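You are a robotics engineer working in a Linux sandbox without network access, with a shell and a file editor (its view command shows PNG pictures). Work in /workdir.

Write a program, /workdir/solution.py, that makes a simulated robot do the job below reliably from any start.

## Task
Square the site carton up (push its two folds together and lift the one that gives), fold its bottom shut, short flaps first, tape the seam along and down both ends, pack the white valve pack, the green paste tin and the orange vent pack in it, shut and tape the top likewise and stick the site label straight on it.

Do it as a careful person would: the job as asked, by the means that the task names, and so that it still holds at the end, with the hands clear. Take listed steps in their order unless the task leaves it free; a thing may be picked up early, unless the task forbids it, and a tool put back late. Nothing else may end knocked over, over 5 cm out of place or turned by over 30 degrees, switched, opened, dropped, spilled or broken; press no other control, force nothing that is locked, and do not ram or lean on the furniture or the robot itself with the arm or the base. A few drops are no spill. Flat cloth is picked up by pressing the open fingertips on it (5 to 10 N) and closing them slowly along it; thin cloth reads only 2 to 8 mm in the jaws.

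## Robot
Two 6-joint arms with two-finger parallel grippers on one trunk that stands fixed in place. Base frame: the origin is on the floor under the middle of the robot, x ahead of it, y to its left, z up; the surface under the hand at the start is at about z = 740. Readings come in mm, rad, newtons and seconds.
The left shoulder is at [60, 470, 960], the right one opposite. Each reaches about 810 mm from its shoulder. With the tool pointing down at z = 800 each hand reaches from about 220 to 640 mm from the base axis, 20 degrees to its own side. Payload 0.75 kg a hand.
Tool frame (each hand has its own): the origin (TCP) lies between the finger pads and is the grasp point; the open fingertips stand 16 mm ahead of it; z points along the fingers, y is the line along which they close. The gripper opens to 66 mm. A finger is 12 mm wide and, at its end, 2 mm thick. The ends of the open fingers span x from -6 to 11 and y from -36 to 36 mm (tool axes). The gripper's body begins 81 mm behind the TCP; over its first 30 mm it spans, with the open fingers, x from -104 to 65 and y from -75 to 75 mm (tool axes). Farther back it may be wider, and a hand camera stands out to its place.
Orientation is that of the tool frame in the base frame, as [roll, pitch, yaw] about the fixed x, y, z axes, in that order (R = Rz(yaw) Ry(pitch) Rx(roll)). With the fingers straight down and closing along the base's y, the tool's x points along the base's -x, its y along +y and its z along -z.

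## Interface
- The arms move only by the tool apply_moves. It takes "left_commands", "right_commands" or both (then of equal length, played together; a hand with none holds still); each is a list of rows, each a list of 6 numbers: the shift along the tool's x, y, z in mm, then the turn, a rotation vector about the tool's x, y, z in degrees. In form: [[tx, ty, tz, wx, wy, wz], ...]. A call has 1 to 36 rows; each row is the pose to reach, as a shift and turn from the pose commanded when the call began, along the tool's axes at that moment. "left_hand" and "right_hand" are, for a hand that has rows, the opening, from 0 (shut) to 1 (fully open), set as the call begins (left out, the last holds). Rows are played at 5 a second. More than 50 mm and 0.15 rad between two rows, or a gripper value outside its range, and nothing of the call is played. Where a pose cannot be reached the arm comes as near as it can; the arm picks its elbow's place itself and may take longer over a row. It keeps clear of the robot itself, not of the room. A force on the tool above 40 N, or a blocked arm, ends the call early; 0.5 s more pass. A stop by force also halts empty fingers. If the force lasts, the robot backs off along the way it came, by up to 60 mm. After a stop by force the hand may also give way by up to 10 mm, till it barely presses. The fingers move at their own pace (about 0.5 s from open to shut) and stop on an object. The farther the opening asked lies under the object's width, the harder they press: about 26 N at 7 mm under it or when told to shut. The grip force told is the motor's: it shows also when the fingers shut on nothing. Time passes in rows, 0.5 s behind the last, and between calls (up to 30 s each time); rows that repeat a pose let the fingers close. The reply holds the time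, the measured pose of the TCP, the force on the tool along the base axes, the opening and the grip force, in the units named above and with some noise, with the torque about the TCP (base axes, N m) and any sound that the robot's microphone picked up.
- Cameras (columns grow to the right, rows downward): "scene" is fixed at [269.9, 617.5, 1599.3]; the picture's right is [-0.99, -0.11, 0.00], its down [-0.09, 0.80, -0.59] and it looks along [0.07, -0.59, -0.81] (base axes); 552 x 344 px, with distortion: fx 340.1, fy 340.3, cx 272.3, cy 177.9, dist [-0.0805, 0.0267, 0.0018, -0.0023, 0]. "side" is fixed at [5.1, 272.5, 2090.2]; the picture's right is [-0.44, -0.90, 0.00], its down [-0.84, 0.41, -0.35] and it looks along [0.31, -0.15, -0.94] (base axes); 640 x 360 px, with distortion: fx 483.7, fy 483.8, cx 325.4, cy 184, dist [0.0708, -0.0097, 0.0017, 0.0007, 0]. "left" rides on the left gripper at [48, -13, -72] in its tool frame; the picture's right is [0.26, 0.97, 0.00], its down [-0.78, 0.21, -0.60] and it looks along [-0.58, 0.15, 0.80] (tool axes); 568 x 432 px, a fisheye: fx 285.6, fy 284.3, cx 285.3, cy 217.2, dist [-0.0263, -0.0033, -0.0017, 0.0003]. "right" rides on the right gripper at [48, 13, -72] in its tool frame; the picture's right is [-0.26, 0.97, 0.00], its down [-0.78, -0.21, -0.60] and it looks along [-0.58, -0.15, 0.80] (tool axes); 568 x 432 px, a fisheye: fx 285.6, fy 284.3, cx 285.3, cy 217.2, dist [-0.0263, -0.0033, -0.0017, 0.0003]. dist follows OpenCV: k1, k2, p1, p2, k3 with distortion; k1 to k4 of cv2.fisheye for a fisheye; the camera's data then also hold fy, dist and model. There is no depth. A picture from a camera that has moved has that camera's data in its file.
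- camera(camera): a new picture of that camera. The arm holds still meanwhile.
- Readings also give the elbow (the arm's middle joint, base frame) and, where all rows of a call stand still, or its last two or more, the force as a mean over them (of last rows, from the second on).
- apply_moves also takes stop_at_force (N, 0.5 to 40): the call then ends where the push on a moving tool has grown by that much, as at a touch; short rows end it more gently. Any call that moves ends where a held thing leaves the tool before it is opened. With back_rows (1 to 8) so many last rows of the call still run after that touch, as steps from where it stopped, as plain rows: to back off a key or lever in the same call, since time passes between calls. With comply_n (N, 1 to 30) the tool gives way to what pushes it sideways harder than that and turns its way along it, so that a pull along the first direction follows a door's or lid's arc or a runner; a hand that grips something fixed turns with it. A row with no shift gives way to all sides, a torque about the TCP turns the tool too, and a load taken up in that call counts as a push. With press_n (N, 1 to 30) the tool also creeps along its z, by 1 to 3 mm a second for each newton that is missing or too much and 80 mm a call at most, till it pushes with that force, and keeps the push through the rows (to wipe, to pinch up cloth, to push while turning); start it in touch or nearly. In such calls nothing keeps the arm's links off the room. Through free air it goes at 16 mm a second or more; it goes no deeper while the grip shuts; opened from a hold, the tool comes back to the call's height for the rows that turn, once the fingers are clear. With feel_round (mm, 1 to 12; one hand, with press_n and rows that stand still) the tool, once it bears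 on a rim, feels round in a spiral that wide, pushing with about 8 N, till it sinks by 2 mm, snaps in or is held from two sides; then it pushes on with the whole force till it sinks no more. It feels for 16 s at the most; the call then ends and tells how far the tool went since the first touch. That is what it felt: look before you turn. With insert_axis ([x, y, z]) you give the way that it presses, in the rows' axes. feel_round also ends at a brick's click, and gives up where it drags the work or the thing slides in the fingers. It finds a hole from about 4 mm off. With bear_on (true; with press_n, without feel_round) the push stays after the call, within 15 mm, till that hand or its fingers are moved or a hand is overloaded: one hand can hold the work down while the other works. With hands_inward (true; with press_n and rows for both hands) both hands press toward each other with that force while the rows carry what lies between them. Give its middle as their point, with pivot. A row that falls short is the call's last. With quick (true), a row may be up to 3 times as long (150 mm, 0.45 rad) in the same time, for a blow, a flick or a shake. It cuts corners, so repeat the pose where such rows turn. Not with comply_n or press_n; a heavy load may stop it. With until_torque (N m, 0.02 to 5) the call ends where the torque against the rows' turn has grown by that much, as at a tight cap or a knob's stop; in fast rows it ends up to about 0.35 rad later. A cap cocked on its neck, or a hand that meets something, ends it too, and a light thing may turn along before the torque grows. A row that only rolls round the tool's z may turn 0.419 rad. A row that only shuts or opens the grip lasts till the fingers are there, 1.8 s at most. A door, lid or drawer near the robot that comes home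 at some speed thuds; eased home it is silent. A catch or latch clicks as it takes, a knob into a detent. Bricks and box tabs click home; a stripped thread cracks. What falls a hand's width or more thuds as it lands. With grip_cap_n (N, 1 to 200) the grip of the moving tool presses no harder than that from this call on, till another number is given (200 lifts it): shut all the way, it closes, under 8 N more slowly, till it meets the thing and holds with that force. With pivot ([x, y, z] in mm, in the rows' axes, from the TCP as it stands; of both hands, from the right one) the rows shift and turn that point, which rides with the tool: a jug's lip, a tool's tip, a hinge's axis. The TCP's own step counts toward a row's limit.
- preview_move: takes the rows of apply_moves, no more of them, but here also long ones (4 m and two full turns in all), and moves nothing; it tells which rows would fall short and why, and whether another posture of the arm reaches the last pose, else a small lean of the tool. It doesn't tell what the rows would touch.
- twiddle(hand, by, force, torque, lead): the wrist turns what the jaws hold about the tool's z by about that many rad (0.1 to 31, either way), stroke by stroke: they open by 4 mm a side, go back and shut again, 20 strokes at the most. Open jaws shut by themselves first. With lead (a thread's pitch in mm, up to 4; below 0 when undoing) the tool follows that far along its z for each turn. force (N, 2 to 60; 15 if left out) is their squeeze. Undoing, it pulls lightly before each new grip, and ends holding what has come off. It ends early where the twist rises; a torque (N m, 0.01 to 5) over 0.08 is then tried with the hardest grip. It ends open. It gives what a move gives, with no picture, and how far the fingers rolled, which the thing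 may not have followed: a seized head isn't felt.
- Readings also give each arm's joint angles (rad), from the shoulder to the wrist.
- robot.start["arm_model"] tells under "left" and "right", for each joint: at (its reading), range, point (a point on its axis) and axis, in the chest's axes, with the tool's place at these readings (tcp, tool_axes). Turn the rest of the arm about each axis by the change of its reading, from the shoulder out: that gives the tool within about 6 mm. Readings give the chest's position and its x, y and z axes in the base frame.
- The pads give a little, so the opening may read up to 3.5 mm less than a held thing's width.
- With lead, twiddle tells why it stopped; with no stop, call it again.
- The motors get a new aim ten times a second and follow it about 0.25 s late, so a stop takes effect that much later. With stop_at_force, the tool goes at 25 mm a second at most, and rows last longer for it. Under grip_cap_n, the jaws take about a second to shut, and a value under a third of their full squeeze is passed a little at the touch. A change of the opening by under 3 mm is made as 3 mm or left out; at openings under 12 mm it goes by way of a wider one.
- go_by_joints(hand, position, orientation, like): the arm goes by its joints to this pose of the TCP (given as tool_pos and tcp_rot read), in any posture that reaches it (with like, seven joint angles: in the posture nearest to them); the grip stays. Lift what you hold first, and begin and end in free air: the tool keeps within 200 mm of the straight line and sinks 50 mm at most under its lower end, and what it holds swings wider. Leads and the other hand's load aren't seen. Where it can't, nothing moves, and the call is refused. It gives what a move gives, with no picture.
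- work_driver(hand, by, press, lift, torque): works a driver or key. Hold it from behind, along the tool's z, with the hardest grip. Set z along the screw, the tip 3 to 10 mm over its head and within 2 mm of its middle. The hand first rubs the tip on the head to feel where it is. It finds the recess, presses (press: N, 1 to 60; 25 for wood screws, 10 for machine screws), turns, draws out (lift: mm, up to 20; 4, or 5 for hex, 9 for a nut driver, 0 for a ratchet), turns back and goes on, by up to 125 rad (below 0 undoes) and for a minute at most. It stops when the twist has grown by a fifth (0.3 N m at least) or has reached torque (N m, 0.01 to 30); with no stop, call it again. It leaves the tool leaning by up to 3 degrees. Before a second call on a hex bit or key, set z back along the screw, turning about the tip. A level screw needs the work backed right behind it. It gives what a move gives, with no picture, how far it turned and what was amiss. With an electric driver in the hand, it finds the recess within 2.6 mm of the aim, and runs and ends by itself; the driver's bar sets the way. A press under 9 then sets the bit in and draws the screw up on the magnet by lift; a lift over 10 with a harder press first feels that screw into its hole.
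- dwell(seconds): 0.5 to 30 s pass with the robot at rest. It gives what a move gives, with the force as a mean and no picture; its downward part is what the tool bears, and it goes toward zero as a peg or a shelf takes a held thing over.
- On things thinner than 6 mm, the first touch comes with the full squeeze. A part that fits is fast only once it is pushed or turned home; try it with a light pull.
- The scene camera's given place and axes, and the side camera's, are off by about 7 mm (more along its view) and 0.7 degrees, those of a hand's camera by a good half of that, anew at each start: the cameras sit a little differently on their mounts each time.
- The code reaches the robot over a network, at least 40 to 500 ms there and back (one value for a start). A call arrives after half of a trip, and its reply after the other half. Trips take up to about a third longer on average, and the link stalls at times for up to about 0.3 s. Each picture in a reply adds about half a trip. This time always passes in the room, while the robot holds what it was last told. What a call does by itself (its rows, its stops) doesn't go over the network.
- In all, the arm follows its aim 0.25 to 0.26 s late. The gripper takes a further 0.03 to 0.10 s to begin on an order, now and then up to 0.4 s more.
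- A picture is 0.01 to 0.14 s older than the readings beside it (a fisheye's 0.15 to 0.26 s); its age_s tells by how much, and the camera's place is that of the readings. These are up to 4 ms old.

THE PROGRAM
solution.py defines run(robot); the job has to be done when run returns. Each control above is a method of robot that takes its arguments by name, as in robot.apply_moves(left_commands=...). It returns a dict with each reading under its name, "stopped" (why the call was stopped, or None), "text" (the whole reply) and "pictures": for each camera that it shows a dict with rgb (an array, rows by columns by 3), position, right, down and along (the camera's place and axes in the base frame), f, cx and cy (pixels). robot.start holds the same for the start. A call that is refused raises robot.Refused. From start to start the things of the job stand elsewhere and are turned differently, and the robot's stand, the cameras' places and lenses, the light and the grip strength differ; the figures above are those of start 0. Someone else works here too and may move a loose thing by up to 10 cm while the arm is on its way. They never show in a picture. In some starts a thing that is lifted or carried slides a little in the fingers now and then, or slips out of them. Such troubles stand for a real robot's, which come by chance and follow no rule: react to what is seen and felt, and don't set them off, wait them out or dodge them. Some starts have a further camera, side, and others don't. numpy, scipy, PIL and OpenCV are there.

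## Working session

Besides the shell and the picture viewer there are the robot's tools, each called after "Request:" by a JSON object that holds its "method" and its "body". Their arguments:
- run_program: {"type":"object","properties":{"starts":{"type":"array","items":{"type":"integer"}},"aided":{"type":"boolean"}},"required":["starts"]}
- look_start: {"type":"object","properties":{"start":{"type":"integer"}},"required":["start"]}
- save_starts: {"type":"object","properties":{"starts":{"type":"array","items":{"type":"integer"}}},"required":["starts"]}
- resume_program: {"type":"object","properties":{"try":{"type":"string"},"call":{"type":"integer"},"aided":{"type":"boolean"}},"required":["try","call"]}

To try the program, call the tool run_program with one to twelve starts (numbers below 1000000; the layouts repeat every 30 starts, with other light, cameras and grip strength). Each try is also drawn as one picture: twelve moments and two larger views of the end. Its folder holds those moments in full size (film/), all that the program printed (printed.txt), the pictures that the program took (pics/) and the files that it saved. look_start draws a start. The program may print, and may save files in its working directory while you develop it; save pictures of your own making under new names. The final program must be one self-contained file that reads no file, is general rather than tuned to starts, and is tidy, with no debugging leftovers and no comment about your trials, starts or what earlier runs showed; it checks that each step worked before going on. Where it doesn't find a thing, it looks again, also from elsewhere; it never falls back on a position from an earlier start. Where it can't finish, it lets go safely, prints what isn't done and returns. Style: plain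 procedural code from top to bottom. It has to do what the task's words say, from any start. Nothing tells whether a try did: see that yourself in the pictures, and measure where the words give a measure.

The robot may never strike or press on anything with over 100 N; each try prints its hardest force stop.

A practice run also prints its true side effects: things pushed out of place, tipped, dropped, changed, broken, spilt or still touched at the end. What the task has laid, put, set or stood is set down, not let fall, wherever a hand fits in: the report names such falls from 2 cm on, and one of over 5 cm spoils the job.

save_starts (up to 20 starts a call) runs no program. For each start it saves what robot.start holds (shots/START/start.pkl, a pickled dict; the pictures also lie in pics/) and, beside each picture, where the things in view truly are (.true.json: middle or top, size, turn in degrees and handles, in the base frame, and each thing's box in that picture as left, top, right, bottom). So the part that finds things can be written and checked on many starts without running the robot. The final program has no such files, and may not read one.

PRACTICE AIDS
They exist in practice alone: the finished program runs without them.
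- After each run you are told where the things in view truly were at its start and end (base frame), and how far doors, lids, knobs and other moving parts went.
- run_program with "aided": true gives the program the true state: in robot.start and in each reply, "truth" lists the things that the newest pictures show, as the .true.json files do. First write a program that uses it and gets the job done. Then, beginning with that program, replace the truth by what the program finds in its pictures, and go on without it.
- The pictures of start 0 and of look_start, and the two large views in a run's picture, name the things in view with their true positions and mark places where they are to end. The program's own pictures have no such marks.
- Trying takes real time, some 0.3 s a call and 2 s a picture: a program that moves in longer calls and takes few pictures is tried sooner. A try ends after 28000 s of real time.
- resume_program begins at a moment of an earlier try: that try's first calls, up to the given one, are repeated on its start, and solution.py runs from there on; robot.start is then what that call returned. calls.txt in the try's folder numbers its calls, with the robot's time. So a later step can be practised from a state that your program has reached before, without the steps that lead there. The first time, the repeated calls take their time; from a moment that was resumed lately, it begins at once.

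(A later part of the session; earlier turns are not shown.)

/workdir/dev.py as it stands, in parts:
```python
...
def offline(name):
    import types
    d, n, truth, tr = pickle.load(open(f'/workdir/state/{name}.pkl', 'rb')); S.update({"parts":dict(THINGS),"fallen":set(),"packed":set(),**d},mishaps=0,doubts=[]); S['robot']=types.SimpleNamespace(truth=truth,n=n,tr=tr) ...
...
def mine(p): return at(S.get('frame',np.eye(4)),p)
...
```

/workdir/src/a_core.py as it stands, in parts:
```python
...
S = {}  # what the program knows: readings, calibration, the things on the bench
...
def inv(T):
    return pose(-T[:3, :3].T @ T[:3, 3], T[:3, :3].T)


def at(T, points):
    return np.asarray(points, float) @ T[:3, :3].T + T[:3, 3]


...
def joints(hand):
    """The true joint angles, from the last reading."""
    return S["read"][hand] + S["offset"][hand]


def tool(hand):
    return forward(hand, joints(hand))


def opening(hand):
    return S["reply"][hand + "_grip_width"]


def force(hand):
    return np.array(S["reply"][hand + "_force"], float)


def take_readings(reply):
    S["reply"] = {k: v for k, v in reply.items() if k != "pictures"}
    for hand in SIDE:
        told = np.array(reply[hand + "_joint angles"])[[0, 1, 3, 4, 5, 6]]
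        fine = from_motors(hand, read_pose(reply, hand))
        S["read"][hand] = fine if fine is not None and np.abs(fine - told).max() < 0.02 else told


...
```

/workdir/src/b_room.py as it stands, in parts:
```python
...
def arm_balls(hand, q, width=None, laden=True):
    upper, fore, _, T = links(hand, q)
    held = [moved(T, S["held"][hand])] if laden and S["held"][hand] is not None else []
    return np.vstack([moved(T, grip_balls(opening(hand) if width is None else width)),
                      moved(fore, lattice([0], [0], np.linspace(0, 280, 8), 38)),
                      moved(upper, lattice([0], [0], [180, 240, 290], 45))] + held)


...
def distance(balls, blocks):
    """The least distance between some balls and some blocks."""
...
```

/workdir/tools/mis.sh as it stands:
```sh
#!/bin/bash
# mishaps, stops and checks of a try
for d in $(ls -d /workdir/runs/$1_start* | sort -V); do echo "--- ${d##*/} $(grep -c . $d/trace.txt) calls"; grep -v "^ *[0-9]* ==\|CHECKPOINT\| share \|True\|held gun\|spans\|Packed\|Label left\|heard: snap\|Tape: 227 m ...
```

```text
truly, at the start (base frame, mm): site carton middle [465.0, -125.0, 742.0], turned -90.0 degrees; white valve pack middle [349.0, 205.0, 759.0], turned -178.0 degrees; site carton inside top [420.0, -125.0, 818.0], turned -90.0 degrees; green paste tin middle [459.0, 198.0, 758.0], turned -135.0 degrees; orange vent pack middle [460.0, 80.0, 756.0], turned -95.0 degrees; site label middle [580.0, 100.0, 815.0], turned -90.0 degrees; site carton front bottom flap middle [376.0, -125.0, 742.0], turned to 0.0 degrees (shut 90.0, open 0.0); site carton left bottom flap middle [380.0, -90.0, 748.0], turned to 0.0 degrees (shut 90.0, open 0.0); site carton back bottom flap middle [376.0, -275.0, 751.0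], turned to 0.0 degrees (shut 90.0, open 0.0); site carton right bottom flap middle [380.0, -310.0, 744.0], turned to -0.0 degrees (shut 90.0, open 0.0); label feeder middle [606.0, 100.0, 777.0], turned -90.0 degrees; site carton left wall middle [465.0, -90.0, 748.0], turned to 2.0 degrees (shut 90.0, open 0.0); site carton back wall middle [465.0, -275.0, 751.0], turned to 178.0 degrees (shut 90.0, open 0.0); site carton left top flap middle [550.0, -90.0, 748.0], turned to 0.0 degrees (shut 90.0, open 0.0); site carton front top flap middle [554.0, -125.0, 742.0], turned to 0.0 degrees (shut 90.0, open 0.0); site carton back top flap middle [554.0, -275.0, 751.0], turned to 0.0 degrees (shut 90.0, open 0.0)
truly, at the end (base frame, mm): site carton middle [469.0, -100.0, 792.0], turned -41.0 degrees; white valve pack middle [377.0, -101.0, 766.0], turned -131.0 degrees; site carton inside top [418.0, -158.0, 748.0], turned -41.0 degrees; green paste tin middle [493.0, -184.0, 765.0], turned -141.0 degrees; orange vent pack middle [427.0, -140.0, 759.0], turned 49.0 degrees; site label middle [434.0, -131.0, 845.0], turned -131.0 degrees; blue tape gun middle [470.0, -533.0, 769.0], turned 11.0 degrees; site carton back top flap middle [389.0, -183.0, 843.0], turned to 90.1 degrees (shut 90.0, open 0.0); site carton right top flap middle [472.0, -204.0, 839.0], turned to 90.0 degrees (shut 90.0, open 0.0); site carton back wall middle [364.0, -212.0, 792.0], turned to 88.2 degrees (shut 90.0, open 0.0)
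truly, parts that move: site carton front bottom flap turns from 90 (shut) to 0 (open) degrees: 0 at the start, -4.5 to 90.3 on the way, 90 at the end; site carton left bottom flap turns from 90 (shut) to 0 (open) degrees: 0 at the start, 0 to 133.7 on the way, 89.7 at the end; site carton back bottom flap turns from 90 (shut) to 0 (open) degrees: 0 at the start, 0 to 90.3 on the way, 90 at the end; site carton right bottom flap turns from 90 (shut) to 0 (open) degrees: -0 at the start, -0.2 to 133.7 on the way, 89.7 at the end; site carton left wall turns from 90 (shut) to 0 (open) degrees: 2 at the start, 2 to 135 on the way, 91.8 at the end; site carton back wall turns from 90 (shut) to 0 (open) degrees: 178 at the start, 45 to 178 on the way, 88.2 at the end; site carton left top flap turns from 90 (shut) to 0 (open) degrees: 0 at the start, 0 to 130.5 on the way, 90 at the end; site carton front top flap turns from 90 (shut) to 0 (open) degrees: 0 at the start, -1.6 to 90.3 on the way, 90.3 at the end

start 26: the program ran to its end; ended at 1747 s after 818 calls; force stops 0; side effects: none; picture: runs/081_start26/film.png
truly, at the start (base frame, mm): site carton middle [370.0, -166.0, 742.0], turned -89.0 degrees; white valve pack middle [347.0, 199.0, 759.0], turned 116.0 degrees; site carton inside top [326.0, -167.0, 818.0], turned -89.0 degrees; green paste tin middle [478.0, 164.0, 758.0], turned 113.0 degrees; orange vent pack middle [313.0, 22.0, 756.0], turned -16.0 degrees; site label middle [554.0, 30.0, 815.0], turned -95.0 degrees; site carton left wall middle [369.0, -131.0, 748.0], turned to 2.0 degrees (shut 90.0, open 0.0); site carton front bottom flap middle [281.0, -167.0, 742.0], turned to 0.0 degrees (shut 90.0, open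 0.0); site carton left bottom flap middle [285.0, -132.0, 748.0], turned to 0.0 degrees (shut 90.0, open 0.0); site carton back wall middle [373.0, -316.0, 751.0], turned to 178.0 degrees (shut 90.0, open 0.0); site carton left top flap middle [454.0, -129.0, 748.0], turned to 0.0 degrees (shut 90.0, open 0.0); site carton front top flap middle [459.0, -164.0, 742.0], turned to 0.0 degrees (shut 90.0, open 0.0); site carton back bottom flap middle [284.0, -317.0, 751.0], turned to 0.0 degrees (shut 90.0, open 0.0); site carton back top flap middle [462.0, -314.0, 751.0], turned to 0.0 degrees (shut 90.0, open 0.0); site carton right wall middle [374.0, -351.0, 744.0], turned to 2.0 degrees (shut 90.0, open 0.0); site carton right bottom flap middle [289.0, -352.0, 744.0], turned to -0.0 degrees (shut 90.0, open 0.0)
truly, at the end (base frame, mm): site carton middle [465.0, -103.0, 792.0], turned -43.0 degrees; white valve pack middle [377.0, -106.0, 766.0], turned 51.0 degrees; site carton inside top [413.0, -159.0, 748.0], turned -43.0 degrees; green paste tin middle [487.0, -183.0, 765.0], turned 142.0 degrees; orange vent pack middle [431.0, -141.0, 759.0], turned -133.0 degrees; site label middle [436.0, -133.0, 845.0], turned -132.0 degrees; blue tape gun middle [449.0, -515.0, 769.0], turned 8.0 degrees; site carton right top flap middle [467.0, -209.0, 839.0], turned to 89.9 degrees (shut 90.0, open 0.0); site carton back top flap middle [386.0, -187.0, 843.0], turned to 90.1 degrees (shut 90.0, open 0.0); site carton back wall middle [360.0, -215.0, 792.0], turned to 89.7 degrees (shut 90.0, open 0.0)
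truly, parts that move: site carton left wall turns from 90 (shut) to 0 (open) degrees: 2 at the start, 2 to 135 on the way, 90.3 at the end; site carton front bottom flap turns from 90 (shut) to 0 (open) degrees: 0 at the start, -5.3 to 90.3 on the way, 90 at the end; site carton left bottom flap turns from 90 (shut) to 0 (open) degrees: 0 at the start, -0.1 to 133.5 on the way, 89.7 at the end; site carton back wall turns from 90 (shut) to 0 (open) degrees: 178 at the start, 45 to 178 on the way, 89.7 at the end; site carton left top flap turns from 90 (shut) to 0 (open) degrees: 0 at the start, 0 to 127.1 on the way, 89.9 at the end; site carton front top flap turns from 90 (shut) to 0 (open) degrees: 0 at the start, -1.5 to 90.3 on the way, 90.3 at the end; site carton back bottom flap turns from 90 (shut) to 0 (open) degrees: 0 at the start, -0.4 to 90.3 on the way, 90 at the end; site carton back top flap turns from 90 (shut) to 0 (open) degrees: 0 at the start, -2 to 90.3 on the way, 90.1 at the end

start 27: the program ran to its end; ended at 1994 s after 969 calls; force stops 2, the hardest at 40 N; side effects: none; picture: runs/081_start27/film.png
truly, at the start (base frame, mm): site carton middle [462.0, -136.0, 742.0], turned -61.0 degrees; white valve pack middle [450.0, 245.0, 759.0], turned 143.0 degrees; site carton inside top [423.0, -157.0, 818.0], turned -61.0 degrees; green paste tin middle [616.0, 226.0, 758.0], turned -71.0 degrees; orange vent pack middle [448.0, 97.0, 756.0], turned -103.0 degrees; site label middle [595.0, 98.0, 815.0], turned -97.0 degrees; site carton left bottom flap middle [371.0, -146.0, 748.0], turned to 0.0 degrees (shut 90.0, open 0.0); site carton front bottom flap middle [385.0, -178.0, 742.0], turned to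 0.0 degrees (shut 90.0, open 0.0); site carton left wall middle [446.0, -105.0, 748.0], turned to 2.0 degrees (shut 90.0, open 0.0); site carton back bottom flap middle [457.0, -310.0, 751.0], turned to 0.0 degrees (shut 90.0, open 0.0); site carton back wall middle [535.0, -267.0, 751.0], turned to 178.0 degrees (shut 90.0, open 0.0); site carton left top flap middle [520.0, -64.0, 748.0], turned to 0.0 degrees (shut 90.0, open 0.0); site carton front top flap middle [540.0, -93.0, 742.0], turned to 0.0 degrees (shut 90.0, open 0.0); site carton back top flap middle [612.0, -224.0, 751.0], turned to 0.0 degrees (shut 90.0, open 0.0); label feeder middle [621.0, 95.0, 777.0], turned -97.0 degrees
truly, at the end (base frame, mm): site carton middle [481.0, -95.0, 792.0], turned -41.0 degrees; white valve pack middle [388.0, -96.0, 766.0], turned 50.0 degrees; site carton inside top [431.0, -153.0, 748.0], turned -41.0 degrees; green paste tin middle [503.0, -169.0, 765.0], turned -37.0 degrees; orange vent pack middle [445.0, -131.0, 759.0], turned -131.0 degrees; site label middle [448.0, -125.0, 845.0], turned -130.0 degrees; blue tape gun middle [553.0, -571.0, 769.0], turned 7.0 degrees; site carton back top flap middle [402.0, -179.0, 843.0], turned to 90.1 degrees (shut 90.0, open 0.0); site carton right top flap middle [486.0, -198.0, 839.0], turned to 90.0 degrees (shut 90.0, open 0.0); site carton back wall middle [377.0, -208.0, 792.0], turned to 88.1 degrees (shut 90.0, open 0.0)
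truly, parts that move: site carton left bottom flap turns from 90 (shut) to 0 (open) degrees: 0 at the start, -0.3 to 139.5 on the way, 89.7 at the end; site carton front bottom flap turns from 90 (shut) to 0 (open) degrees: 0 at the start, -3.7 to 90.3 on the way, 90 at the end; site carton left wall turns from 90 (shut) to 0 (open) degrees: 2 at the start, 2 to 135 on the way, 91.9 at the end; site carton back bottom flap turns from 90 (shut) to 0 (open) degrees: 0 at the start, -0.1 to 90.3 on the way, 90 at the end; site carton back wall turns from 90 (shut) to 0 (open) degrees: 178 at the start, 45 to 178 on the way, 88.1 at the end; site carton left top flap turns from 90 (shut) to 0 (open) degrees: 0 at the start, 0 to 130.7 on the way, 90 at the end; site carton front top flap turns from 90 (shut) to 0 (open) degrees: 0 at the start, 0 to 90.3 on the way, 90.3 at the end; site carton back top flap turns from 90 (shut) to 0 (open) degrees: 0 at the start, -1.9 to 90.3 on the way, 90.1 at the end

start 28: the program ran to its end; ended at 1765 s after 852 calls; force stops 0; side effects: none; picture: runs/081_start28/film.png
truly, at the start (base frame, mm): site carton middle [478.0, -103.0, 742.0], turned -79.0 degrees; white valve pack middle [352.0, 208.0, 759.0], turned 106.0 degrees; site carton inside top [434.0, -112.0, 818.0], turned -79.0 degrees; green paste tin middle [370.0, 311.0, 758.0], turned 174.0 degrees; orange vent pack middle [330.0, 81.0, 756.0], turned -89.0 degrees; site label middle [550.0, 162.0, 815.0], turned -90.0 degrees; site carton left bottom flap middle [388.0, -85.0, 748.0], turned to 0.0 degrees (shut 90.0, open 0.0); site carton front bottom flap middle [391.0, -120.0, 742.0], turned to 0.0 degrees (shut 90.0, open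 0.0); site carton left wall middle [472.0, -69.0, 748.0], turned to 2.0 degrees (shut 90.0, open 0.0); site carton back bottom flap middle [420.0, -267.0, 751.0], turned to 0.0 degrees (shut 90.0, open 0.0); site carton back wall middle [507.0, -250.0, 751.0], turned to 178.0 degrees (shut 90.0, open 0.0); site carton left top flap middle [555.0, -53.0, 748.0], turned to 0.0 degrees (shut 90.0, open 0.0); site carton front top flap middle [565.0, -86.0, 742.0], turned to 0.0 degrees (shut 90.0, open 0.0); site carton back top flap middle [594.0, -233.0, 751.0], turned to 0.0 degrees (shut 90.0, open 0.0); label feeder middle [576.0, 162.0, 777.0], turned -90.0 degrees
truly, at the end (base frame, mm): site carton middle [473.0, -100.0, 792.0], turned -43.0 degrees; white valve pack middle [383.0, -102.0, 766.0], turned 52.0 degrees; green paste tin middle [491.0, -179.0, 765.0], turned 144.0 degrees; orange vent pack middle [438.0, -136.0, 759.0], turned -133.0 degrees; site label middle [442.0, -132.0, 845.0], turned -133.0 degrees; blue tape gun middle [515.0, -495.0, 769.0], turned 31.0 degrees; site carton back top flap middle [393.0, -183.0, 843.0], turned to 90.1 degrees (shut 90.0, open 0.0); site carton right top flap middle [475.0, -206.0, 839.0], turned to 90.0 degrees (shut 90.0, open 0.0); site carton back wall middle [367.0, -211.0, 792.0], turned to 89.4 degrees (shut 90.0, open 0.0)
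truly, parts that move: site carton left bottom flap turns from 90 (shut) to 0 (open) degrees: 0 at the start, -0.1 to 139.4 on the way, 89.7 at the end; site carton front bottom flap turns from 90 (shut) to 0 (open) degrees: 0 at the start, -3.9 to 90.3 on the way, 90 at the end; site carton left wall turns from 90 (shut) to 0 (open) degrees: 2 at the start, 2 to 135 on the way, 90.6 at the end; site carton back bottom flap turns from 90 (shut) to 0 (open) degrees: 0 at the start, -0.5 to 90.3 on the way, 90 at the end; site carton back wall turns from 90 (shut) to 0 (open) degrees: 178 at the start, 45 to 178 on the way, 89.4 at the end; site carton left top flap turns from 90 (shut) to 0 (open) degrees: 0 at the start, 0 to 126.9 on the way, 90 at the end; site carton front top flap turns from 90 (shut) to 0 (open) degrees: 0 at the start, -1.1 to 90.3 on the way, 90.3 at the end; site carton back top flap turns from 90 (shut) to 0 (open) degrees: 0 at the start, -1.8 to 90.3 on the way, 90.1 at the end

start 29: the program ran to its end; ended at 298 s after 142 calls; force stops 4, the hardest at 49 N; side effects: none; picture: runs/081_start29/film.png
truly, at the start (base frame, mm): site carton middle [327.0, -116.0, 742.0], turned -74.0 degrees; white valve pack middle [396.0, 170.0, 759.0], turned -94.0 degrees; site carton inside top [285.0, -128.0, 818.0], turned -74.0 degrees; green paste tin middle [536.0, 275.0, 758.0], turned 162.0 degrees; orange vent pack middle [300.0, 186.0, 756.0], turned 26.0 degrees; site label middle [482.0, 143.0, 815.0], turned -84.0 degrees; site carton left wall middle [318.0, -82.0, 748.0], turned to 2.0 degrees (shut 90.0, open 0.0); label feeder middle [508.0, 145.0, 777.0], turned -84.0 degrees; site carton left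 top flap middle [400.0, -60.0, 748.0], turned to 0.0 degrees (shut 90.0, open 0.0); site carton front top flap middle [413.0, -92.0, 742.0], turned to 0.0 degrees (shut 90.0, open 0.0); site carton left bottom flap middle [236.0, -105.0, 748.0], turned to 0.0 degrees (shut 90.0, open 0.0); site carton front bottom flap middle [242.0, -140.0, 742.0], turned to 0.0 degrees (shut 90.0, open 0.0); site carton back wall middle [368.0, -261.0, 751.0], turned to 178.0 degrees (shut 90.0, open 0.0); site carton back top flap middle [453.0, -237.0, 751.0], turned to 0.0 degrees (shut 90.0, open 0.0); site carton back bottom flap middle [282.0, -285.0, 751.0], turned to 0.0 degrees (shut 90.0, open 0.0); blue tape gun middle [431.0, -430.0, 769.0], turned 11.0 degrees
truly, at the end (base frame, mm): white valve pack middle [396.0, 170.0, 759.0], turned -94.0 degrees; site carton inside top [285.0, -128.0, 818.0], turned -74.0 degrees; green paste tin middle [536.0, 275.0, 758.0], turned 162.0 degrees; orange vent pack middle [300.0, 186.0, 756.0], turned 26.0 degrees; site label middle [484.0, 141.0, 815.0], turned -84.0 degrees; blue tape gun middle [431.0, -430.0, 769.0], turned 11.0 degrees; site carton right bottom flap middle [295.0, -317.0, 744.0], turned to -0.0 degrees (shut 90.0, open 0.0); site carton right wall middle [377.0, -295.0, 744.0], turned to 2.0 degrees (shut 90.0, open 0.0); site carton back bottom flap middle [282.0, -285.0, 751.0], turned to 0.0 degrees (shut 90.0, open 0.0); site carton back wall middle [368.0, -261.0, 751.0], turned to 178.0 degrees (shut 90.0, open 0.0)
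truly, parts that move: site carton left wall turns from 90 (shut) to 0 (open) degrees: 2 at the start, 2 to 2 on the way, 2 at the end; site carton left top flap turns from 90 (shut) to 0 (open) degrees: 0 at the start, 0 to 0 on the way, 0 at the end; site carton front top flap turns from 90 (shut) to 0 (open) degrees: 0 at the start, 0 to 0 on the way, 0 at the end; site carton left bottom flap turns from 90 (shut) to 0 (open) degrees: 0 at the start, 0 to 0 on the way, 0 at the end; site carton front bottom flap turns from 90 (shut) to 0 (open) degrees: 0 at the start, 0 to 0 on the way, 0 at the end; site carton back wall turns from 90 (shut) to 0 (open) degrees: 178 at the start, 178 to 178 on the way, 178 at the end; site carton back top flap turns from 90 (shut) to 0 (open) degrees: 0 at the start, 0 to 0 on the way, 0 at the end; site carton back bottom flap turns from 90 (shut) to 0 (open) degrees: 0 at the start, 0 to 0 on the way, 0 at the end
```

```bash
cd /workdir; W=150 tools/mis.sh 081 | grep -v "Mishap: stopped\|END t"
```

```text
--- 081_start17 166 calls
  82   [stopped: stopped in row 5 (left hand): the force on the tool passed its limit at 52 N (the readings move_good/take_good ]
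  82    AT take_good:45 < move_good:96 < make_room:143 < prepare_squaring:48 < attempt:79
 107   [stopped: stopped in row 5 (left hand): the force on the tool passed its limit at 50 N (the readings move_good/take_good ]
 107    AT take_good:45 < move_good:96 < make_room:143 < prepare_squaring:48 < attempt:79
 132   [stopped: stopped in row 5 (left hand): the force on the tool passed its limit at 50 N (the readings move_good/take_good ]
 132    AT take_good:45 < move_good:96 < make_room:143 < prepare_squaring:48 < attempt:79
 157   [stopped: stopped in row 5 (left hand): the force on the tool passed its limit at 50 N (the readings move_good/take_good ]
 157    AT take_good:45 < move_good:96 < make_room:143 < prepare_squaring:48 < attempt:79
 165 FAILED Trouble('too many mishaps') attempt:88 < go:141
--- 081_start18 846 calls
 822 Label: -0.2 degrees askew [-4.9 31.9 -0.2] 1.0
--- 081_start20 911 calls
 887 Label: 0.1 degrees askew [-0.7 33.1  0.1] 0.9
--- 081_start21 926 calls
 158   [stopped: stopped in row 10 (left hand): the force on the tool passed its limit at 54 N (the reading square_up/open_fold ]
 158    AT open_fold:77 < square_up:135 < attempt:79
 649   [ ["right hand out of reach, approached as far as the arm can: row 1 (row 1: the arm can't take that pose from this posture; short by 0.0 mm an
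 902 Label: -0.1 degrees askew [-3.5 29.7 -0.1] 1.0
--- 081_start22 908 calls
 186   [stopped: stopped in row 8 (right hand): the held thing left the tool square_up/fold_over]
 447 take_good valve pack False [391. 319.] -7 err [28.1 50.9] 1.9
 447 Mishap: the valve pack is no longer where it was
 447    AT take_good:43 < move_good:96 < pack:30 < attempt:79
 886 Label: 0.8 degrees askew [-0.3 32.9  0.8] 1.0
--- 081_start23 878 calls
  79 take_good vent pack False [535. 126.] -81 err [-85.2 -21.5] 1.6
  79 Mishap: the vent pack is no longer where it was
  79    AT take_good:43 < move_good:96 < make_room:143 < prepare_squaring:48 < attempt:79
 852 Label: 0.0 degrees askew [ 0.8 29.5  0. ] 0.8
--- 081_start24 903 calls
 165   [stopped: stopped in row 6 (right hand): the held thing left the tool square_up/fold_over]
 238   [stopped: stopped in row 6 (right hand): the force on the tool passed its limit at 40 N (the reading shut_end/fold_short ]
 238    AT fold_short:31 < shut_end:120 < attempt:79
 359   [ ['left hand out of reach, approached as far as the arm can: row 23 (row 23: the arm is stretched; short by 26.0 mm and 0.052 rad)'] press_dow
 880 Label: 0.0 degrees askew [-1.9 33.5  0. ] 1.0
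--- 081_start25 945 calls
 147   [stopped: stopped in row 5 (right hand): the held thing left the tool square_up/fold_over]
 729   [stopped: stopped in row 24 (right hand): the held thing left the tool lay_gun/travel]
 729   [ ['heard: thud'] lay_gun/travel ]
 729    AT travel:152 < lay_gun:266 < tape_seam:186 < tape_shut:223 < attempt:79
 921 Label: 0.1 degrees askew [-1.6 30.2  0.1] 0.9
--- 081_start26 818 calls
 461 take_good paste tin False [419. 100.] 0 err [ 48.1 -67.6] -71.4
 461 Mishap: the paste tin is no longer where it was
 461    AT take_good:43 < pack:32 < attempt:79
 796 Label: 0.3 degrees askew [-1.  35.   0.3] 0.9
--- 081_start27 969 calls
 750   [stopped: stopped in row 9 (right hand): the force on the tool passed its limit at 40 N (the reading lay_gun/set_down ]
 750    AT set_down:79 < lay_gun:269 < tape_seam:186 < tape_shut:223 < attempt:79
 759   [stopped: stopped in row 10 (right hand): the force on the tool passed its limit at 40 N (the readin lay_gun/set_down ]
 759 While letting go: stopped in row 10 (right hand): the force on the tool passed its limit at 40 N (the readings are from after the stop)
 759    AT set_down:79 < lay_gun:269 < tape_seam:186 < tape_shut:223 < attempt:79
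 945 Label: 0.6 degrees askew [-2.2 32.6  0.6] 0.9
--- 081_start28 852 calls
 828 Label: 0.2 degrees askew [-0.9 32.1  0.2] 1.0
--- 081_start29 142 calls
  61   [stopped: stopped in row 9 (left hand): the force on the tool passed its limit at 48 N (the readings move_good/take_good ]
  61    AT take_good:45 < move_good:96 < make_room:143 < prepare_squaring:48 < attempt:79
  85   [stopped: stopped in row 8 (left hand): the force on the tool passed its limit at 42 N (the readings move_good/take_good ]
  85    AT take_good:45 < move_good:96 < make_room:143 < prepare_squaring:48 < attempt:79
 109   [stopped: stopped in row 9 (left hand): the force on the tool passed its limit at 45 N (the readings move_good/take_good ]
 109    AT take_good:45 < move_good:96 < make_room:143 < prepare_squaring:48 < attempt:79
 134   [stopped: stopped in row 9 (left hand): the force on the tool passed its limit at 49 N (the readings move_good/take_good ]
 134    AT take_good:45 < move_good:96 < make_room:143 < prepare_squaring:48 < attempt:79
 141 FAILED Trouble('too many mishaps') attempt:88 < go:141
```

```bash
cd /workdir && grep -n "def take_readings" -A14 src/a_core.py; grep -n "def as_blocks" -A6 src/*.py; grep -n "^def part" -A10 src/*.py | cut -d- -f3-; cat > tools/hit.py <<'E'
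"""nearest hand part to each thing at some calls: hit.py TRY:STEP:hand:call,call"""
import sys; sys.path.insert(0,'/workdir')
from dev import *
for a in sys.argv[1:]:
    tr,step,hand,calls=a.split(':'); n=int(tr.split('start')[1]); T=offline(f's{n}_{step}')
    for c in calls.split(','):
        r=pickle.load(open(f'/workdir/runs/{tr}/replies/{c}.pkl','rb'))[1]; take_readings(r)
        W=tool(hand); b=arm_balls(hand,joints(hand),laden=False); F=S['at']['feeder']
        print(tr,c,'tcp in feeder',at(inv(F),W[:3,3]).round(),'axes x,y,z',(inv(F)@W)[:3,:3].T.round(1).tolist(),'w',opening(hand),'F',force(hand),r[hand+'_moment'])
        for k,bl in enumerate(S['room']['feeder']):
            d=np.array([distance(x[None],[bl]) for x in b]); i=d.argmin()
            print('    block',k,'%.0f'%d[i],'tool pt',at(inv(W),b[i,:3]).round(),b[i,3],'feeder pt',at(inv(F),b[i,:3]).round())
    t=T['label feeder']; print('   truth',t['size'],at(inv(F),mine(t['centre'])), T['site label']['size'],at(inv(F),mine(T['site label']['centre'])))
E
python3 tools/hit.py 081_start17:1:left:82,107 081_start29:1:left:61,85,109 081_start21:2:left:158 080_start18:2:left:143,159
```

```text
221:def take_readings(reply):
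222-    S["reply"] = {k: v for k, v in reply.items() if k != "pictures"}
223-    for hand in SIDE:
224-        told = np.array(reply[hand + "_joint angles"])[[0, 1, 3, 4, 5, 6]]
225-        fine = from_motors(hand, read_pose(reply, hand))
226-        S["read"][hand] = fine if fine is not None and np.abs(fine - told).max() < 0.02 else told
227-
228-
229-def trust_reading(hand):
230-    """In free air the reading shows where the motors are aimed."""
231-    q = S["read"][hand]
232-    S["command"][hand] = to_motors(hand, q - sag(hand, q) + FRICTION * S["drag"][hand])
233-    S["aim"][hand], S["push"][hand] = joints(hand), np.zeros(3)
234-
235-
src/d_sight.py:59:def as_blocks(parts):
src/d_sight.py-60-    return [(inv(T), half) for T, _, half, _ in parts]
src/d_sight.py-61-
src/d_sight.py-62-
src/d_sight.py-63-def first_hits(eye, points, blocks):
src/d_sight.py-64-    """For each block and point: at what share of the way from the eye to the point its ray meets the block."""
src/d_sight.py-65-    back, half = np.array([b[0] for b in blocks]), np.array([b[1] for b in blocks])[:, None]
src/d_sight.py:52:def part(T, size, colour, centre=(0, 0, 0), corners=4):
    """A box, or with more corners a cylinder about z: its frame, its outline, its half size and its colour."""
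    a = (np.arange(corners) + 0.5) * 360 / corners
    ring = np.column_stack([cosd(a), sind(a)]) * (np.sqrt(2) if corners == 4 else 1.01)
    return T @ pose(centre), ring * np.array(size[:2]) / 2, np.array(size, float) / 2, colour


def as_blocks(parts):
    return [(inv(T), half) for T, _, half, _ in parts]


081_start17 82 tcp in feeder [-92. -21.  82.] axes x,y,z [[-0.1, 0.8, -0.6], [1.0, 0.1, -0.0], [0.0, -0.6, -0.8]] w 57.3 F [1.2 0.4 5.1] [0.15, -0.14, 0.15]
    block 0 1 tool pt [ 3. 33.  4.] 2.0 feeder pt [-60. -19.  77.]
    block 1 32 tool pt [ 15.  45. -34.] 5.0 feeder pt [-49.  14.  99.]
081_start17 107 tcp in feeder [-93. -24.  80.] axes x,y,z [[-0.1, 0.8, -0.6], [1.0, 0.1, -0.0], [0.0, -0.6, -0.8]] w 57.6 F [-3.9  3.2  5.6] [0.19, -0.27, 0.35]
    block 0 0 tool pt [11. 36. -8.] 3.0 feeder pt [-58.  -8.  79.]
    block 1 30 tool pt [ 15.  45. -34.] 5.0 feeder pt [-49.  11.  97.]
   truth [120.0, 118.0, 75.0] [26.4  0.5 37. ] [76.0, 114.0, 0.0] [ 0.4  0.3 75. ]
081_start29 61 tcp in feeder [-82.  58.  54.] axes x,y,z [[0.2, 0.9, -0.4], [1.0, -0.2, -0.0], [-0.1, -0.4, -0.9]] w 65.0 F [-1.9 -0.2  3.3] [-0.16, -0.65, 0.24]
    block 0 8 tool pt [ -9.  43. -20.] 4.0 feeder pt [-40.  50.  76.]
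    block 1 8 tool pt [  1.  48. -34.] 5.0 feeder pt [-31.  64.  84.]
081_start29 85 tcp in feeder [-80.  59.  53.] axes x,y,z [[0.2, 0.9, -0.4], [1.0, -0.2, 0.0], [-0.1, -0.4, -0.9]] w 64.4 F [-5.7  3.4  7.3] [-0.35, -0.96, 0.5]
    block 0 9 tool pt [ -9.  42. -20.] 4.0 feeder pt [-39.  51.  75.]
    block 1 8 tool pt [  1.  48. -34.] 5.0 feeder pt [-30.  65.  84.]
081_start29 109 tcp in feeder [-81.  59.  49.] axes x,y,z [[0.2, 0.9, -0.4], [1.0, -0.2, 0.0], [-0.1, -0.4, -0.9]] w 65.0 F [-0.8 -0.7  1.4] [-0.17, -0.64, 0.24]
    block 0 9 tool pt [ -9.  42. -20.] 4.0 feeder pt [-40.  50.  72.]
    block 1 6 tool pt [  1.  48. -34.] 5.0 feeder pt [-31.  64.  80.]
   truth [120.0, 118.0, 75.0] [26.1  0.1 37. ] [76.0, 114.0, 0.0] [ 0.   0.7 75. ]
081_start21 158 tcp in feeder [ -49. -134.   61.] axes x,y,z [[-1.0, -0.1, -0.2], [0.1, 0.8, -0.6], [0.2, -0.6, -0.8]] w 0.0 F [-1.5  0.2  4.1] [0.59, -0.09, 0.19]
    block 0 4 tool pt [-11.  64. -86.] 11.0 feeder pt [-51. -31.  90.]
    block 1 21 tool pt [-11.  64. -86.] 11.0 feeder pt [-51. -31.  90.]
   truth [120.0, 118.0, 75.0] [26.9  1.3 37. ] [76.0, 114.0, 0.0] [ 0.8  0.7 75. ]
080_start18 143 tcp in feeder [ -30. -130.   20.] axes x,y,z [[1.0, 0.2, 0.1], [0.1, -0.9, 0.5], [0.2, -0.5, -0.9]] w 0.0 F [-3.8  4.1  3. ] [0.02, 0.14, 0.0]
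    block 0 -2 tool pt [ 11. -48. -86.] 11.0 feeder pt [-47. -47.  71.]
    block 1 -3 tool pt [ 30. -22. -80.] 14.0 feeder pt [-23. -67.  82.]
080_start18 159 tcp in feeder [ -6. -93.  67.] axes x,y,z [[-0.9, -0.3, -0.2], [-0.1, 0.8, -0.6], [0.3, -0.5, -0.8]] w 0.0 F [ 0.9 -0.8  3.2] [0.6, 0.18, 0.12]
    block 0 5 tool pt [ 11.  64. -86.] 11.0 feeder pt [-52.   1.  92.]
    block 1 4 tool pt [  1.  16. -34.] 5.0 feeder pt [-20. -63.  83.]
   truth [120.0, 118.0, 75.0] [25.8  0.5 37. ] [76.0, 114.0, 0.0] [-0.3  0.1 75. ]
```

```bash
cd /workdir && sed -n 236,345p src/a_core.py; grep -n "held gun" runs/081_start27/log.txt | cut -c1-150; sed -n '744,752p;756,760p;764,770p' runs/081_start27/trace.txt | cut -c1-110; sed -n '228,238p' runs/081_start24/trace.txt | cut -c1-110;  awk '$1>=222 && $1<=262' runs/081_start24/log.txt | cut -c1-170 | grep share
```

```text
def commands(hand, path, push):
    """Motor poses that bring the true tool along a path of joint angles, against sag and friction."""
    out, drag = [], S["drag"][hand]
    before = S["aim"][hand] - sag(hand, S["aim"][hand], S["push"][hand])
    for q, now in zip(path, np.linspace(S["push"][hand], push, len(path) + 1)[1:]):
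        strained = q - sag(hand, q, now)
        drag = np.clip(drag + (strained - before) / 0.002, -1, 1)
        before = strained
        out.append((to_motors(hand, strained - S["offset"][hand] + FRICTION * drag), drag, q, now))
    return out


def play(paths, grip=None, push=None, **options):
    """Play joint paths of equal length, a row a point.

    The hands named in push bear on something, with a force that changes steadily to the one given."""
    push = push or {}
    paths = {**{hand: [S["aim"][hand]] * len(next(iter(paths.values()))) for hand in push}, **paths}
    steps = {hand: commands(hand, path, push.get(hand, np.zeros(3))) for hand, path in paths.items()}
    first = {hand: S["command"][hand] for hand in paths}
    rows = {hand: [] for hand in paths}
    for k in range(len(next(iter(steps.values())))):
        hops = [gap(first[hand], steps[hand][k][0]) for hand in paths]
        parts = int(max(max(np.linalg.norm(d[:3]) / 48, np.linalg.norm(d[3:]) / 8.3) for d in hops)) + 1
        for hand in paths:
            T, *rest = steps[hand][k]
            rows[hand] += [(between(first[hand], T, (i + 1) / parts), *rest) for i in range(parts)]
            first[hand] = T
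    total = len(rows[hand])
    size = -(-total // -(-total // 36))
    for k in range(0, total, size):
        call = dict(options)
        for hand in paths:
            moves = [inv(S["command"][hand]) @ T for T, *_ in rows[hand][k:k + size]]
            call[hand + "_commands"] = [np.r_[M[:3, 3], angles(M[:3, :3])].round(3).tolist() for M in moves]
            if grip and hand in grip and k == 0:
                call[hand + "_hand"] = float(np.clip(grip[hand] / 66, 0, 1))
        reply = S["robot"].apply_moves(**call)
        take_readings(reply)
        stopped = reply["stopped"] or ""
        for hand in paths:
            S["command"][hand], S["drag"][hand], S["aim"][hand], S["push"][hand] = rows[hand][k:k + size][-1]
            if stopped or hand not in push:
                trust_reading(hand)
        if "now the measured" in stopped:
            S["command"] = {hand: read_pose(reply, hand) for hand in SIDE}
        if "held thing left" in stopped and all(S["held"][hand] is None for hand in SIDE if f"{hand} hand" in stopped):
            done = min(k + int(re.search(r"row (\d+)", stopped)[1]), total) - 1
            rest = {hand: [q for _, _, q, _ in rows[hand][done:]] if hand in paths
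                    else [S["aim"][hand]] * (total - done) for hand in SIDE}
            return play(rest, push={**{h: S["push"][h] for h in SIDE if h not in paths}, **push}, **options)
        if stopped:
            S["push"] = {hand: np.zeros(3) for hand in SIDE}
            raise Trouble(stopped)


def paced(paths, speed):
    """Resample joint paths of equal length to rows at a tool speed (mm/s), easing in and out."""
    cost = 0
    for hand, path in paths.items():
        tools = [forward(hand, q) for q in path]
        hops = np.array([gap(a, b) for a, b in zip(tools, tools[1:])])
        cost = np.maximum(cost, np.maximum.reduce([
            np.linalg.norm(hops[:, :3], axis=1), 5.0 * np.linalg.norm(hops[:, 3:], axis=1),
            170 * np.abs(np.diff(path, axis=0)).max(1)]))
    way = np.r_[0, np.cumsum(cost + 1e-6)]
    count = int(way[-1] / (speed / 5)) + 1
    pace = np.minimum(1.0, 0.4 * np.minimum(np.arange(1, count + 3), np.arange(count + 2, 0, -1)))
    if way[-1] < 8:
        pace = np.ones(1)
    marks = np.cumsum(pace) / pace.sum() * way[-1]
    return {hand: np.column_stack([np.interp(marks, way, column) for column in np.array(path).T])
            for hand, path in paths.items()}


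def solved(hand, poses):
    path = [inverse(hand, T) for T in poses]
    if any(leeway(q) < 0 for q in path):
        raise Trouble(f"the {hand} arm cannot reach along its way")


def follow(ways, speed=150, **options):
    """Lead the tools through lists of poses of equal length, in straight lines."""
    paths = {}
    for hand, way in ways.items():
        way = [forward(hand, S["aim"][hand])] + list(way)
        parts = max(1, 12 // (len(way) - 1))
        paths[hand] = solved(hand, way[:1] + [between(a, b, (i + 1) / parts)
                                              for a, b in zip(way, way[1:]) for i in range(parts)])
    return play(paced(paths, speed), **options)


def swing(goals, speed=200, **options):
    """Go to joint angles on a straight line of the joints."""
    return play(paced({hand: np.linspace(S["aim"][hand], q, 16) for hand, q in goals.items()}, speed), **options)


def settle(goals, within=1.5):
    """Take out what the soft joints have left over at poses in free air."""
    for _ in range(3):
        off = {hand: T for hand, T in goals.items() if np.linalg.norm(gap(tool(hand), T)[:3]) > within}
        if not off:
            return
        play({hand: solved(hand, [T]) for hand, T in off.items()})


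def bear(push, rows=4):
    """Change the force with which the hands push where they stand."""
    return play({hand: [S["aim"][hand]] * rows for hand in push}, push=push)
9:  90 held gun True off grip [-0.9  0.   0.2 -0.1  1.1 -0. ] roller err [ 1.1 -2.4 -2.4]
32: 291 held gun True off grip [-0.6  0.   0.2 -0.  -0.1 -0. ] roller err [1.  4.1 2.8]
34: 341 held gun True off grip [-5.4 -0.1  0.1 -0.2 -5.4 -0.6] roller err [-1.8 -4.   0.4]
78: 697 held gun False off grip [ 0.  0.  0.  0. -6.  0.] roller err [58.5 67.  19.8]
82: 748 held gun False off grip [ 0.  0.  0.  0. -6.  0.] roller err [-10.2  -3.8 -57.4]
86: 757 held gun False off grip [0. 0. 0. 0. 0. 0.] roller err [ -9.   -4.9 -69. ]
90: 766 held gun False off grip [0. 0. 0. 0. 0. 0.] roller err [ -8.6  -4.2 -67.3]
94: 800 held gun True off grip [-2.1 -0.  -0.2 -0.4 -5.6 -0.1] roller err [-0.6  1.2  3.1]
98: 851 held gun True off grip [-7.   0.1 -0.5 -0.6 -7.2  0.3] roller err [-0.6 -9.2 10.4]
110: 962 held gun True off grip [-0.8 -0.  -0.1 -0.1 -0.  -0.1] roller err [ 0.6 -1.2 -0.5]
744 apply_ travel:152  R25 [ 496. -219. 1068.] F[12.  6. -1.] w21.6 
745 apply_ travel:152  R15 [ 595. -494. 1074.] F[11. -3. -3.] w21.6 
746 apply_ travel:152  R15 [ 523. -644.  841.] F[ 1. -1.  1.] w21.8 
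747 dwell lay_gun:267  
748 camera lay_gun:267 right 
749 apply_ set_down:78  R9 [ 531. -656.  792.] F[-10.   6.  22.] w21.6 
750 apply_ set_down:79  R10 [ 532. -656.  792.] F[-0.  1.  0.] w21.6 
751 camera attempt:84 scene 
752 dwell let_go:35  
756 dwell lay_gun:267  
757 camera lay_gun:267 right 
758 apply_ set_down:78  R9 [ 532. -656.  792.] F[-7.  4. 16.] w21.6 
759 apply_ set_down:79  R10 [ 533. -656.  792.] F[-1.  1.  2.] w21.6 
760 camera attempt:84 scene 
764 apply_ travel:152  R4 [ 522. -652.  837.] F[ 4. -3. -9.] w21.6 
765 dwell lay_gun:267  
766 camera lay_gun:267 right 
767 apply_ set_down:78  R9 [ 532. -654.  791.] F[-8.  3. 15.] w21.6 
768 apply_ set_down:79  R10 [ 533. -655.  791.] F[-7.  3. 38.] w21.6 
769 apply_ release:68  R3 [ 516. -647.  754.] F[0. 0. 7.] w53.5 
770 apply_ set_down:81  R7 [ 512. -645.  809.] F[ 2. -1. -5.] w53.8 
228 apply_ fold_short:22  R7 [ 524. -201.  982.] F[ 2. -0.  4.] w40.0 
229 apply_ fold_short:23  R1 [ 523. -198.  980.] F[-10.  -6.  -3.] w40.0 
230 apply_ fold_short:23  R1 [ 526. -198.  983.] F[-11.  -6.  -3.] w40.0 
231 apply_ fold_short:23  R1 [ 524. -200.  980.] F[14.  7.  2.] w40.0 
232 apply_ pinch:167  R4 [ 525. -200.  980.] F[13.  7.  2.] w2.3 
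233 apply_ fold_short:25  R23 [ 476. -155.  958.] F[ 1. -0.  6.] w2.6 
234 apply_ fold_short:27  R7 [ 475. -156.  950.] F[-1. -1.  1.] w11.3 
235 apply_ fold_short:27  R8 [ 474. -156.  947.] F[ 1. -1.  4.] w20.9 
236 apply_ fold_short:27  R10 [ 471. -155.  943.] F[-4. -4. 11.] w29.6 
237 apply_ fold_short:27  R10 [ 476. -154.  948.] F[-8. -8. 22.] w37.1 
238 apply_ fold_short:31  R8 [ 474. -152.  949.] F[-3. -2.  3.] w36.8 
 226 fold_short share 0.94 K [ 410. -158.  866.] -35 err [ 0.4 -1.5  0.6] [0.  0.1 0.4] upper [ 0.  1. 72. -1.] true [-0.  0. 74. -2.] shear -2/-3
 252 shut_end share 0.94 K [ 396. -145.  866.] -35 err [ 0.5 -2.   0.5] [0.  0.1 0.4] upper [34.  0. 72. -2.] true [35. -0. 73. -1.] shear -2/-3
```

```bash
cd /workdir && sed -n '/^def check_label/,$p' src/l_pack.py; cat runs/08[01]_*/trace.txt runs/077_*/trace.txt | grep -B1 "fold_short:31" | grep "fold_short:27" | sed 's/.* w//' | sort -n | uniq -c | tail -8 | tr '\n' ';'; echo; grep -h "held gun" runs/08[01]_*/log.txt runs/077_*/log.txt | python3 -c "
import sys,re,numpy as np
A=np.array([[float(x) for x in re.findall(r'-?\d+\.\d*',l)][:6] for l in sys.stdin]); print(len(A)); print(np.percentile(A,[0,2,10,50,90,98,100],axis=0).round(1))"; grep -c "held gun False" runs/08[01]_*/log.txt runs/077_*/log.txt | grep -v ":0"
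```

```text
def check_label():
    """Measure how the label lies on the carton's top."""
    views = [view for hand in SIDE for view in peer(hand, at(S["carton"]["K"], HEIGHT / 2 * Z), 320)]
    K = note_carton(fit_carton(S["carton"], views)[0])["K"]
    place, share, _ = fit(lambda p: [part(K @ placed(*p, HEIGHT / 2), (114, 76, 1), "white")], [0, 32, 0], [20, 20, 10], views, CARTON, 20)
    print(f"Label: {place[2]:.1f} degrees askew", place, share)
    if share < 0.4 or abs(place[2]) > 6:
        S["doubts"].append("the label was not seen to lie straight on the carton")


def stick_label():
    """Peel the label off the feeder, lay it on the carton's top beside the seam and dab it down."""
    K = place_carton(lambda K: plan_label(K)[0])["K"]
    see("feeder", (L,))
    (skew,) = plan_label(K)[1]
    travel(L, peeling(skew)[0], grip={L: 24})
    settle({L: peeling(skew)[0]}, 1)
    before = stains([look(L)], at(S["at"]["feeder"], grid([-20, -30, 75], 5 * X, 5 * Y, 15, 13)), "white")[0].mean()
    follow({L: peeling(skew)[1:2]}, 30)
    settle({L: peeling(skew)[1]}, 1)
    set_grip(L, 0, 4, grip_cap_n=200)
    follow({L: peeling(skew)[2:]}, 30)
    left_behind = stains([look(L)], at(S["at"]["feeder"], grid([-20, -30, 75], 5 * X, 5 * Y, 15, 13)), "white")[0].mean()
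    print("Label left", left_behind, before)
    if left_behind > 0.35:
        raise Trouble("the label has stayed on the feeder")
    carry(L, lattice([0, 15, 25], [-35, 0, 35], [30, 70, 110], 10))
    travel(L, laying(K, -28, 80, skew), speed=130)
    settle({L: laying(K, -28, 80, skew)})
    follow({L: [laying(K, x, height, skew) for x, height in ((-28, 50), (-36, 35), (-42, 18), (-44, 6))]}, 25)
    carry(L)

    def dab(x, y, rise=0.0):
        return K @ tip_at([x, 34 + y, HEIGHT / 2 + 1 + rise], axes([0, 0.2, -1], x=-Y))

    press_down(R, dab(25, 0), 6, 0)
    set_grip(L, 7)
    follow({L: [laying(K, -74, 6, skew)]}, 20)
    follow({L: [laying(K, -104, 30, skew)]}, 40)
    travel(L, PARKED, grip={L: 66})
    for x, y in ((0, 0), (-38, 0), (-42, 24), (0, 26), (42, 24), (42, -24), (0, -26), (-42, -24)):
        ease_off(R, 14)
        follow({R: [dab(x, y, 14)]}, 80)
        follow({R: [dab(x, y)]}, 40, push={R: 0 * Z})
        bear({R: -8 * Z})
    ease_off(R, 60)
    check_label()
     12 34.3 ;      6 34.4 ;     11 34.5 ;     11 34.6 ;      4 34.7 ;      2 34.8 ;      4 34.9 ;      1 37.1 ;
142
[[-14.1  -0.2  -1.   -0.6 -15.8  -0.8]
 [-10.8  -0.2  -0.6  -0.5 -15.5  -0.7]
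 [ -7.5  -0.1  -0.4  -0.4  -9.4  -0.6]
 [ -1.7   0.   -0.1  -0.1  -5.8  -0.1]
 [  0.    0.    0.3   0.3  -1.6  -0. ]
 [  0.7   0.1   0.6   0.4   0.5   0.2]
 [  0.8   0.2   0.8   0.5   1.1   0.3]]
runs/081_start21/log.txt:2
runs/081_start27/log.txt:4
runs/077_start16/log.txt:1
```

```bash
cd /workdir && sed -n '/^def rim_profiles/,$p' src/d_sight.py; grep -n "COLOURS" -A8 src/d_sight.py | head -24
```

```text
def rim_profiles(parts, view, others, reach, spacing, only=None):
    """How much like a rim the picture looks at each step across the visible rims of some parts, or of only one."""
    eye = view["place"][:3, 3]
    index, local, along = rim_points(parts, eye, spacing, only)
    points = carried(parts, index, local)
    outward = np.cross(carried(parts, index, local + along) - points, points - eye)
    outward /= np.linalg.norm(outward, axis=1)[:, None] + 1e-9
    outward *= np.sign((outward * (points - carried(parts, index, 0 * local))).sum(1))[:, None]
    hits = first_hits(eye, points + 3 * outward, as_blocks(parts) + others)
    hits[index, np.arange(len(index))] = np.inf
    pixels = project(view, points)
    keep = (hits.min(0) > 1.004) & in_picture(view, pixels, reach + 3) & (points[:, 2] > BENCH - 3)
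    if not keep.any():
        return None
    index, local, pixels, hits = index[keep], local[keep], pixels[keep], hits[:len(parts), keep]
    run = project(view, carried(parts, index, local + 0.01 * along[keep])) - pixels
    run /= np.linalg.norm(run, axis=1)[:, None] + 1e-9
    normal = run[:, ::-1] * [1, -1]
    normal *= np.sign((normal * (project(view, (points + outward)[keep]) - pixels)).sum(1))[:, None]
    line = pixels[:, None] + np.arange(-reach - 2.5, reach + 3)[None, :, None] * normal[:, None]
    shades = sum(cv2.remap(tones(view), *(line + side * run[:, None]).astype(np.float32).transpose(2, 0, 1),
                           cv2.INTER_LINEAR) for side in (-1.5, -0.5, 0.5, 1.5)) / 4
    clear = cv2.remap(uncovered(view), *line.astype(np.float32).transpose(2, 0, 1), cv2.INTER_NEAREST)
    colours = np.array([p[3] for p in parts])
    like = np.zeros(clear.shape)
    for colour in set(colours[index]):
        like[colours[index] == colour] = likeness(shades[colours[index] == colour], colour)
    step = np.linalg.norm((shades[:, 3:-2] - shades[:, 2:-3] + 0.5 * (shades[:, 4:-1] - shades[:, 1:-4])) * [2, 2, 1], axis=2)
    inner, outer = (like[:, :-5] + like[:, 1:-4]) / 2, (like[:, 4:-1] + like[:, 5:]) / 2
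    free = ~(np.isfinite(hits) & (colours[:, None] == colours[index])).any(0)
    gate = np.where(free[:, None], 0.15 + 0.15 * inner + 0.7 * np.maximum(inner - outer, 0), 0.5 * inner)
    seen = (clear[:, :-5] & clear[:, 5:]) > 0
    shown = seen[:, reach]
    return dict(index=index[shown], local=local[shown], pixels=pixels[shown], normal=normal[shown], free=free[shown],
                step=step[shown], score=(gate * step / (step + 0.15) * seen)[shown])


def fit(shape, guess, spread, views, skip=(), doubt=15.0, spacing=12.0):
    """Adjust the numbers of a shape till its rims lie on those in the pictures.

    Returns the numbers, the share of the outline that was found, and how far each number may be off."""
    guess, spread = np.array(guess, float), np.array(spread, float)
    numbers, others, found, sure = guess.copy(), room(("bench", "stand", *skip)), 0.0, np.diag(spread ** -2.0)
    for span in [d for d in (doubt, doubt, doubt / 2, doubt / 4) if d > 4] + [3.0, 3.0]:
        parts, rows = shape(numbers), []
        nudged = [shape(numbers + d) for d in np.eye(len(numbers)) * 0.05]
        for view in views:
            scale = view["f"] / np.linalg.norm(parts[0][0][:3, 3] - view["place"][:3, 3])
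            reach = int(np.clip(span * scale, 3, 30))
            rim = rim_profiles(parts, view, others, reach, spacing)
            if not rim or not len(rim["index"]):
                continue
            n, step = np.arange(len(rim["index"])), rim["step"]
            peak = (step >= np.roll(step, 1, 1)) & (step >= np.roll(step, -1, 1))
            peak[:, [0, -1]] = False
            score = rim["score"] * peak * np.exp(-0.5 * np.linspace(-1, 1, 2 * reach + 1) ** 2)
            best = np.clip(score.argmax(1), 1, 2 * reach - 1)
            a, b, c = (step[n, best + i] for i in (-1, 0, 1))
            miss = best - reach + np.clip(0.5 * (a - c) / (a - 2 * b + c - 1e-9), -0.5, 0.5)
            slope = [((project(view, carried(p, rim["index"], rim["local"])) - rim["pixels"]) * rim["normal"]).sum(1) * 20
                     for p in nudged]
            noise = np.hypot(0.6, 0.8 * scale)
            rows.append(np.column_stack([miss / noise, score[n, best], rim["free"], np.full(len(n), reach / noise / 3),
                                         np.array(slope).T / noise]))
        if not rows:
            return numbers, 0.0, spread
        rows = np.vstack(rows)
        miss, strength, free, wide, slope = *rows[:, :4].T, rows[:, 4:]
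        change = np.zeros(len(numbers))
        for tighten in (3, 2, 1, 1, 1):
            weight = 0.3 * strength / (1 + ((miss - slope @ change) / (tighten * wide)) ** 2) ** 2
            sure = slope.T @ (slope * weight[:, None]) + np.diag(spread ** -2.0)
            change = np.linalg.solve(sure, slope.T @ (miss * weight) + (guess - numbers) / spread ** 2)
        numbers = numbers + change
        found = (free * (strength > 0.25) * (np.abs(miss - slope @ change) < 2)).sum() / (free.sum() + 3)
    return numbers, found, np.sqrt(np.diag(np.linalg.inv(sure)))
6:COLOURS = {"card": ([0.12, -0.25, -1.7], [1.2, 0.13, 0.6]), "tape": ([0.42, -0.4, -1.5], [1.5, -0.02, 0.8]),
7-           "orange": ([0.4, -0.12, -1.5], [1.6, 0.4, 0.6]), "green": ([-0.45, -1.5, -1.5], [0.2, -0.25, 0.8]),
8-           "blue": ([-1.5, -0.3, -1.5], [-0.3, 0.3, 0.6]), "white": ([-0.3, -0.1, 0.2], [-0.03, 0.15, 2.0]),
9-           "pale": ([-1.2, -0.15, -0.55], [-0.06, 0.2, 2.0]), "slate": ([-0.35, -0.1, -1.8], [-0.07, 0.15, -0.15]),
10-           "dark": ([-0.4, -0.25, -4.0], [0.3, 0.25, -0.7])}
11-
12-
13-def tones(view):
14-    if "tones" not in view:
--
21:    low, high = COLOURS[colour]
22-    return np.clip(np.minimum(shades - low, high - shades) / [0.08, 0.08, 0.2] + 0.5, 0, 1).prod(-1)
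23-
24-
25-def balance(views):
26-    """Take each camera's colour of the bench as its neutral."""
27-    points = grid([360, -600, BENCH], 12 * X, 12 * Y, 25, 78)
28-    for name in {view["name"] for view in views}:
29-        seen = np.vstack([shades[inside] for view in views if view["name"] == name
```

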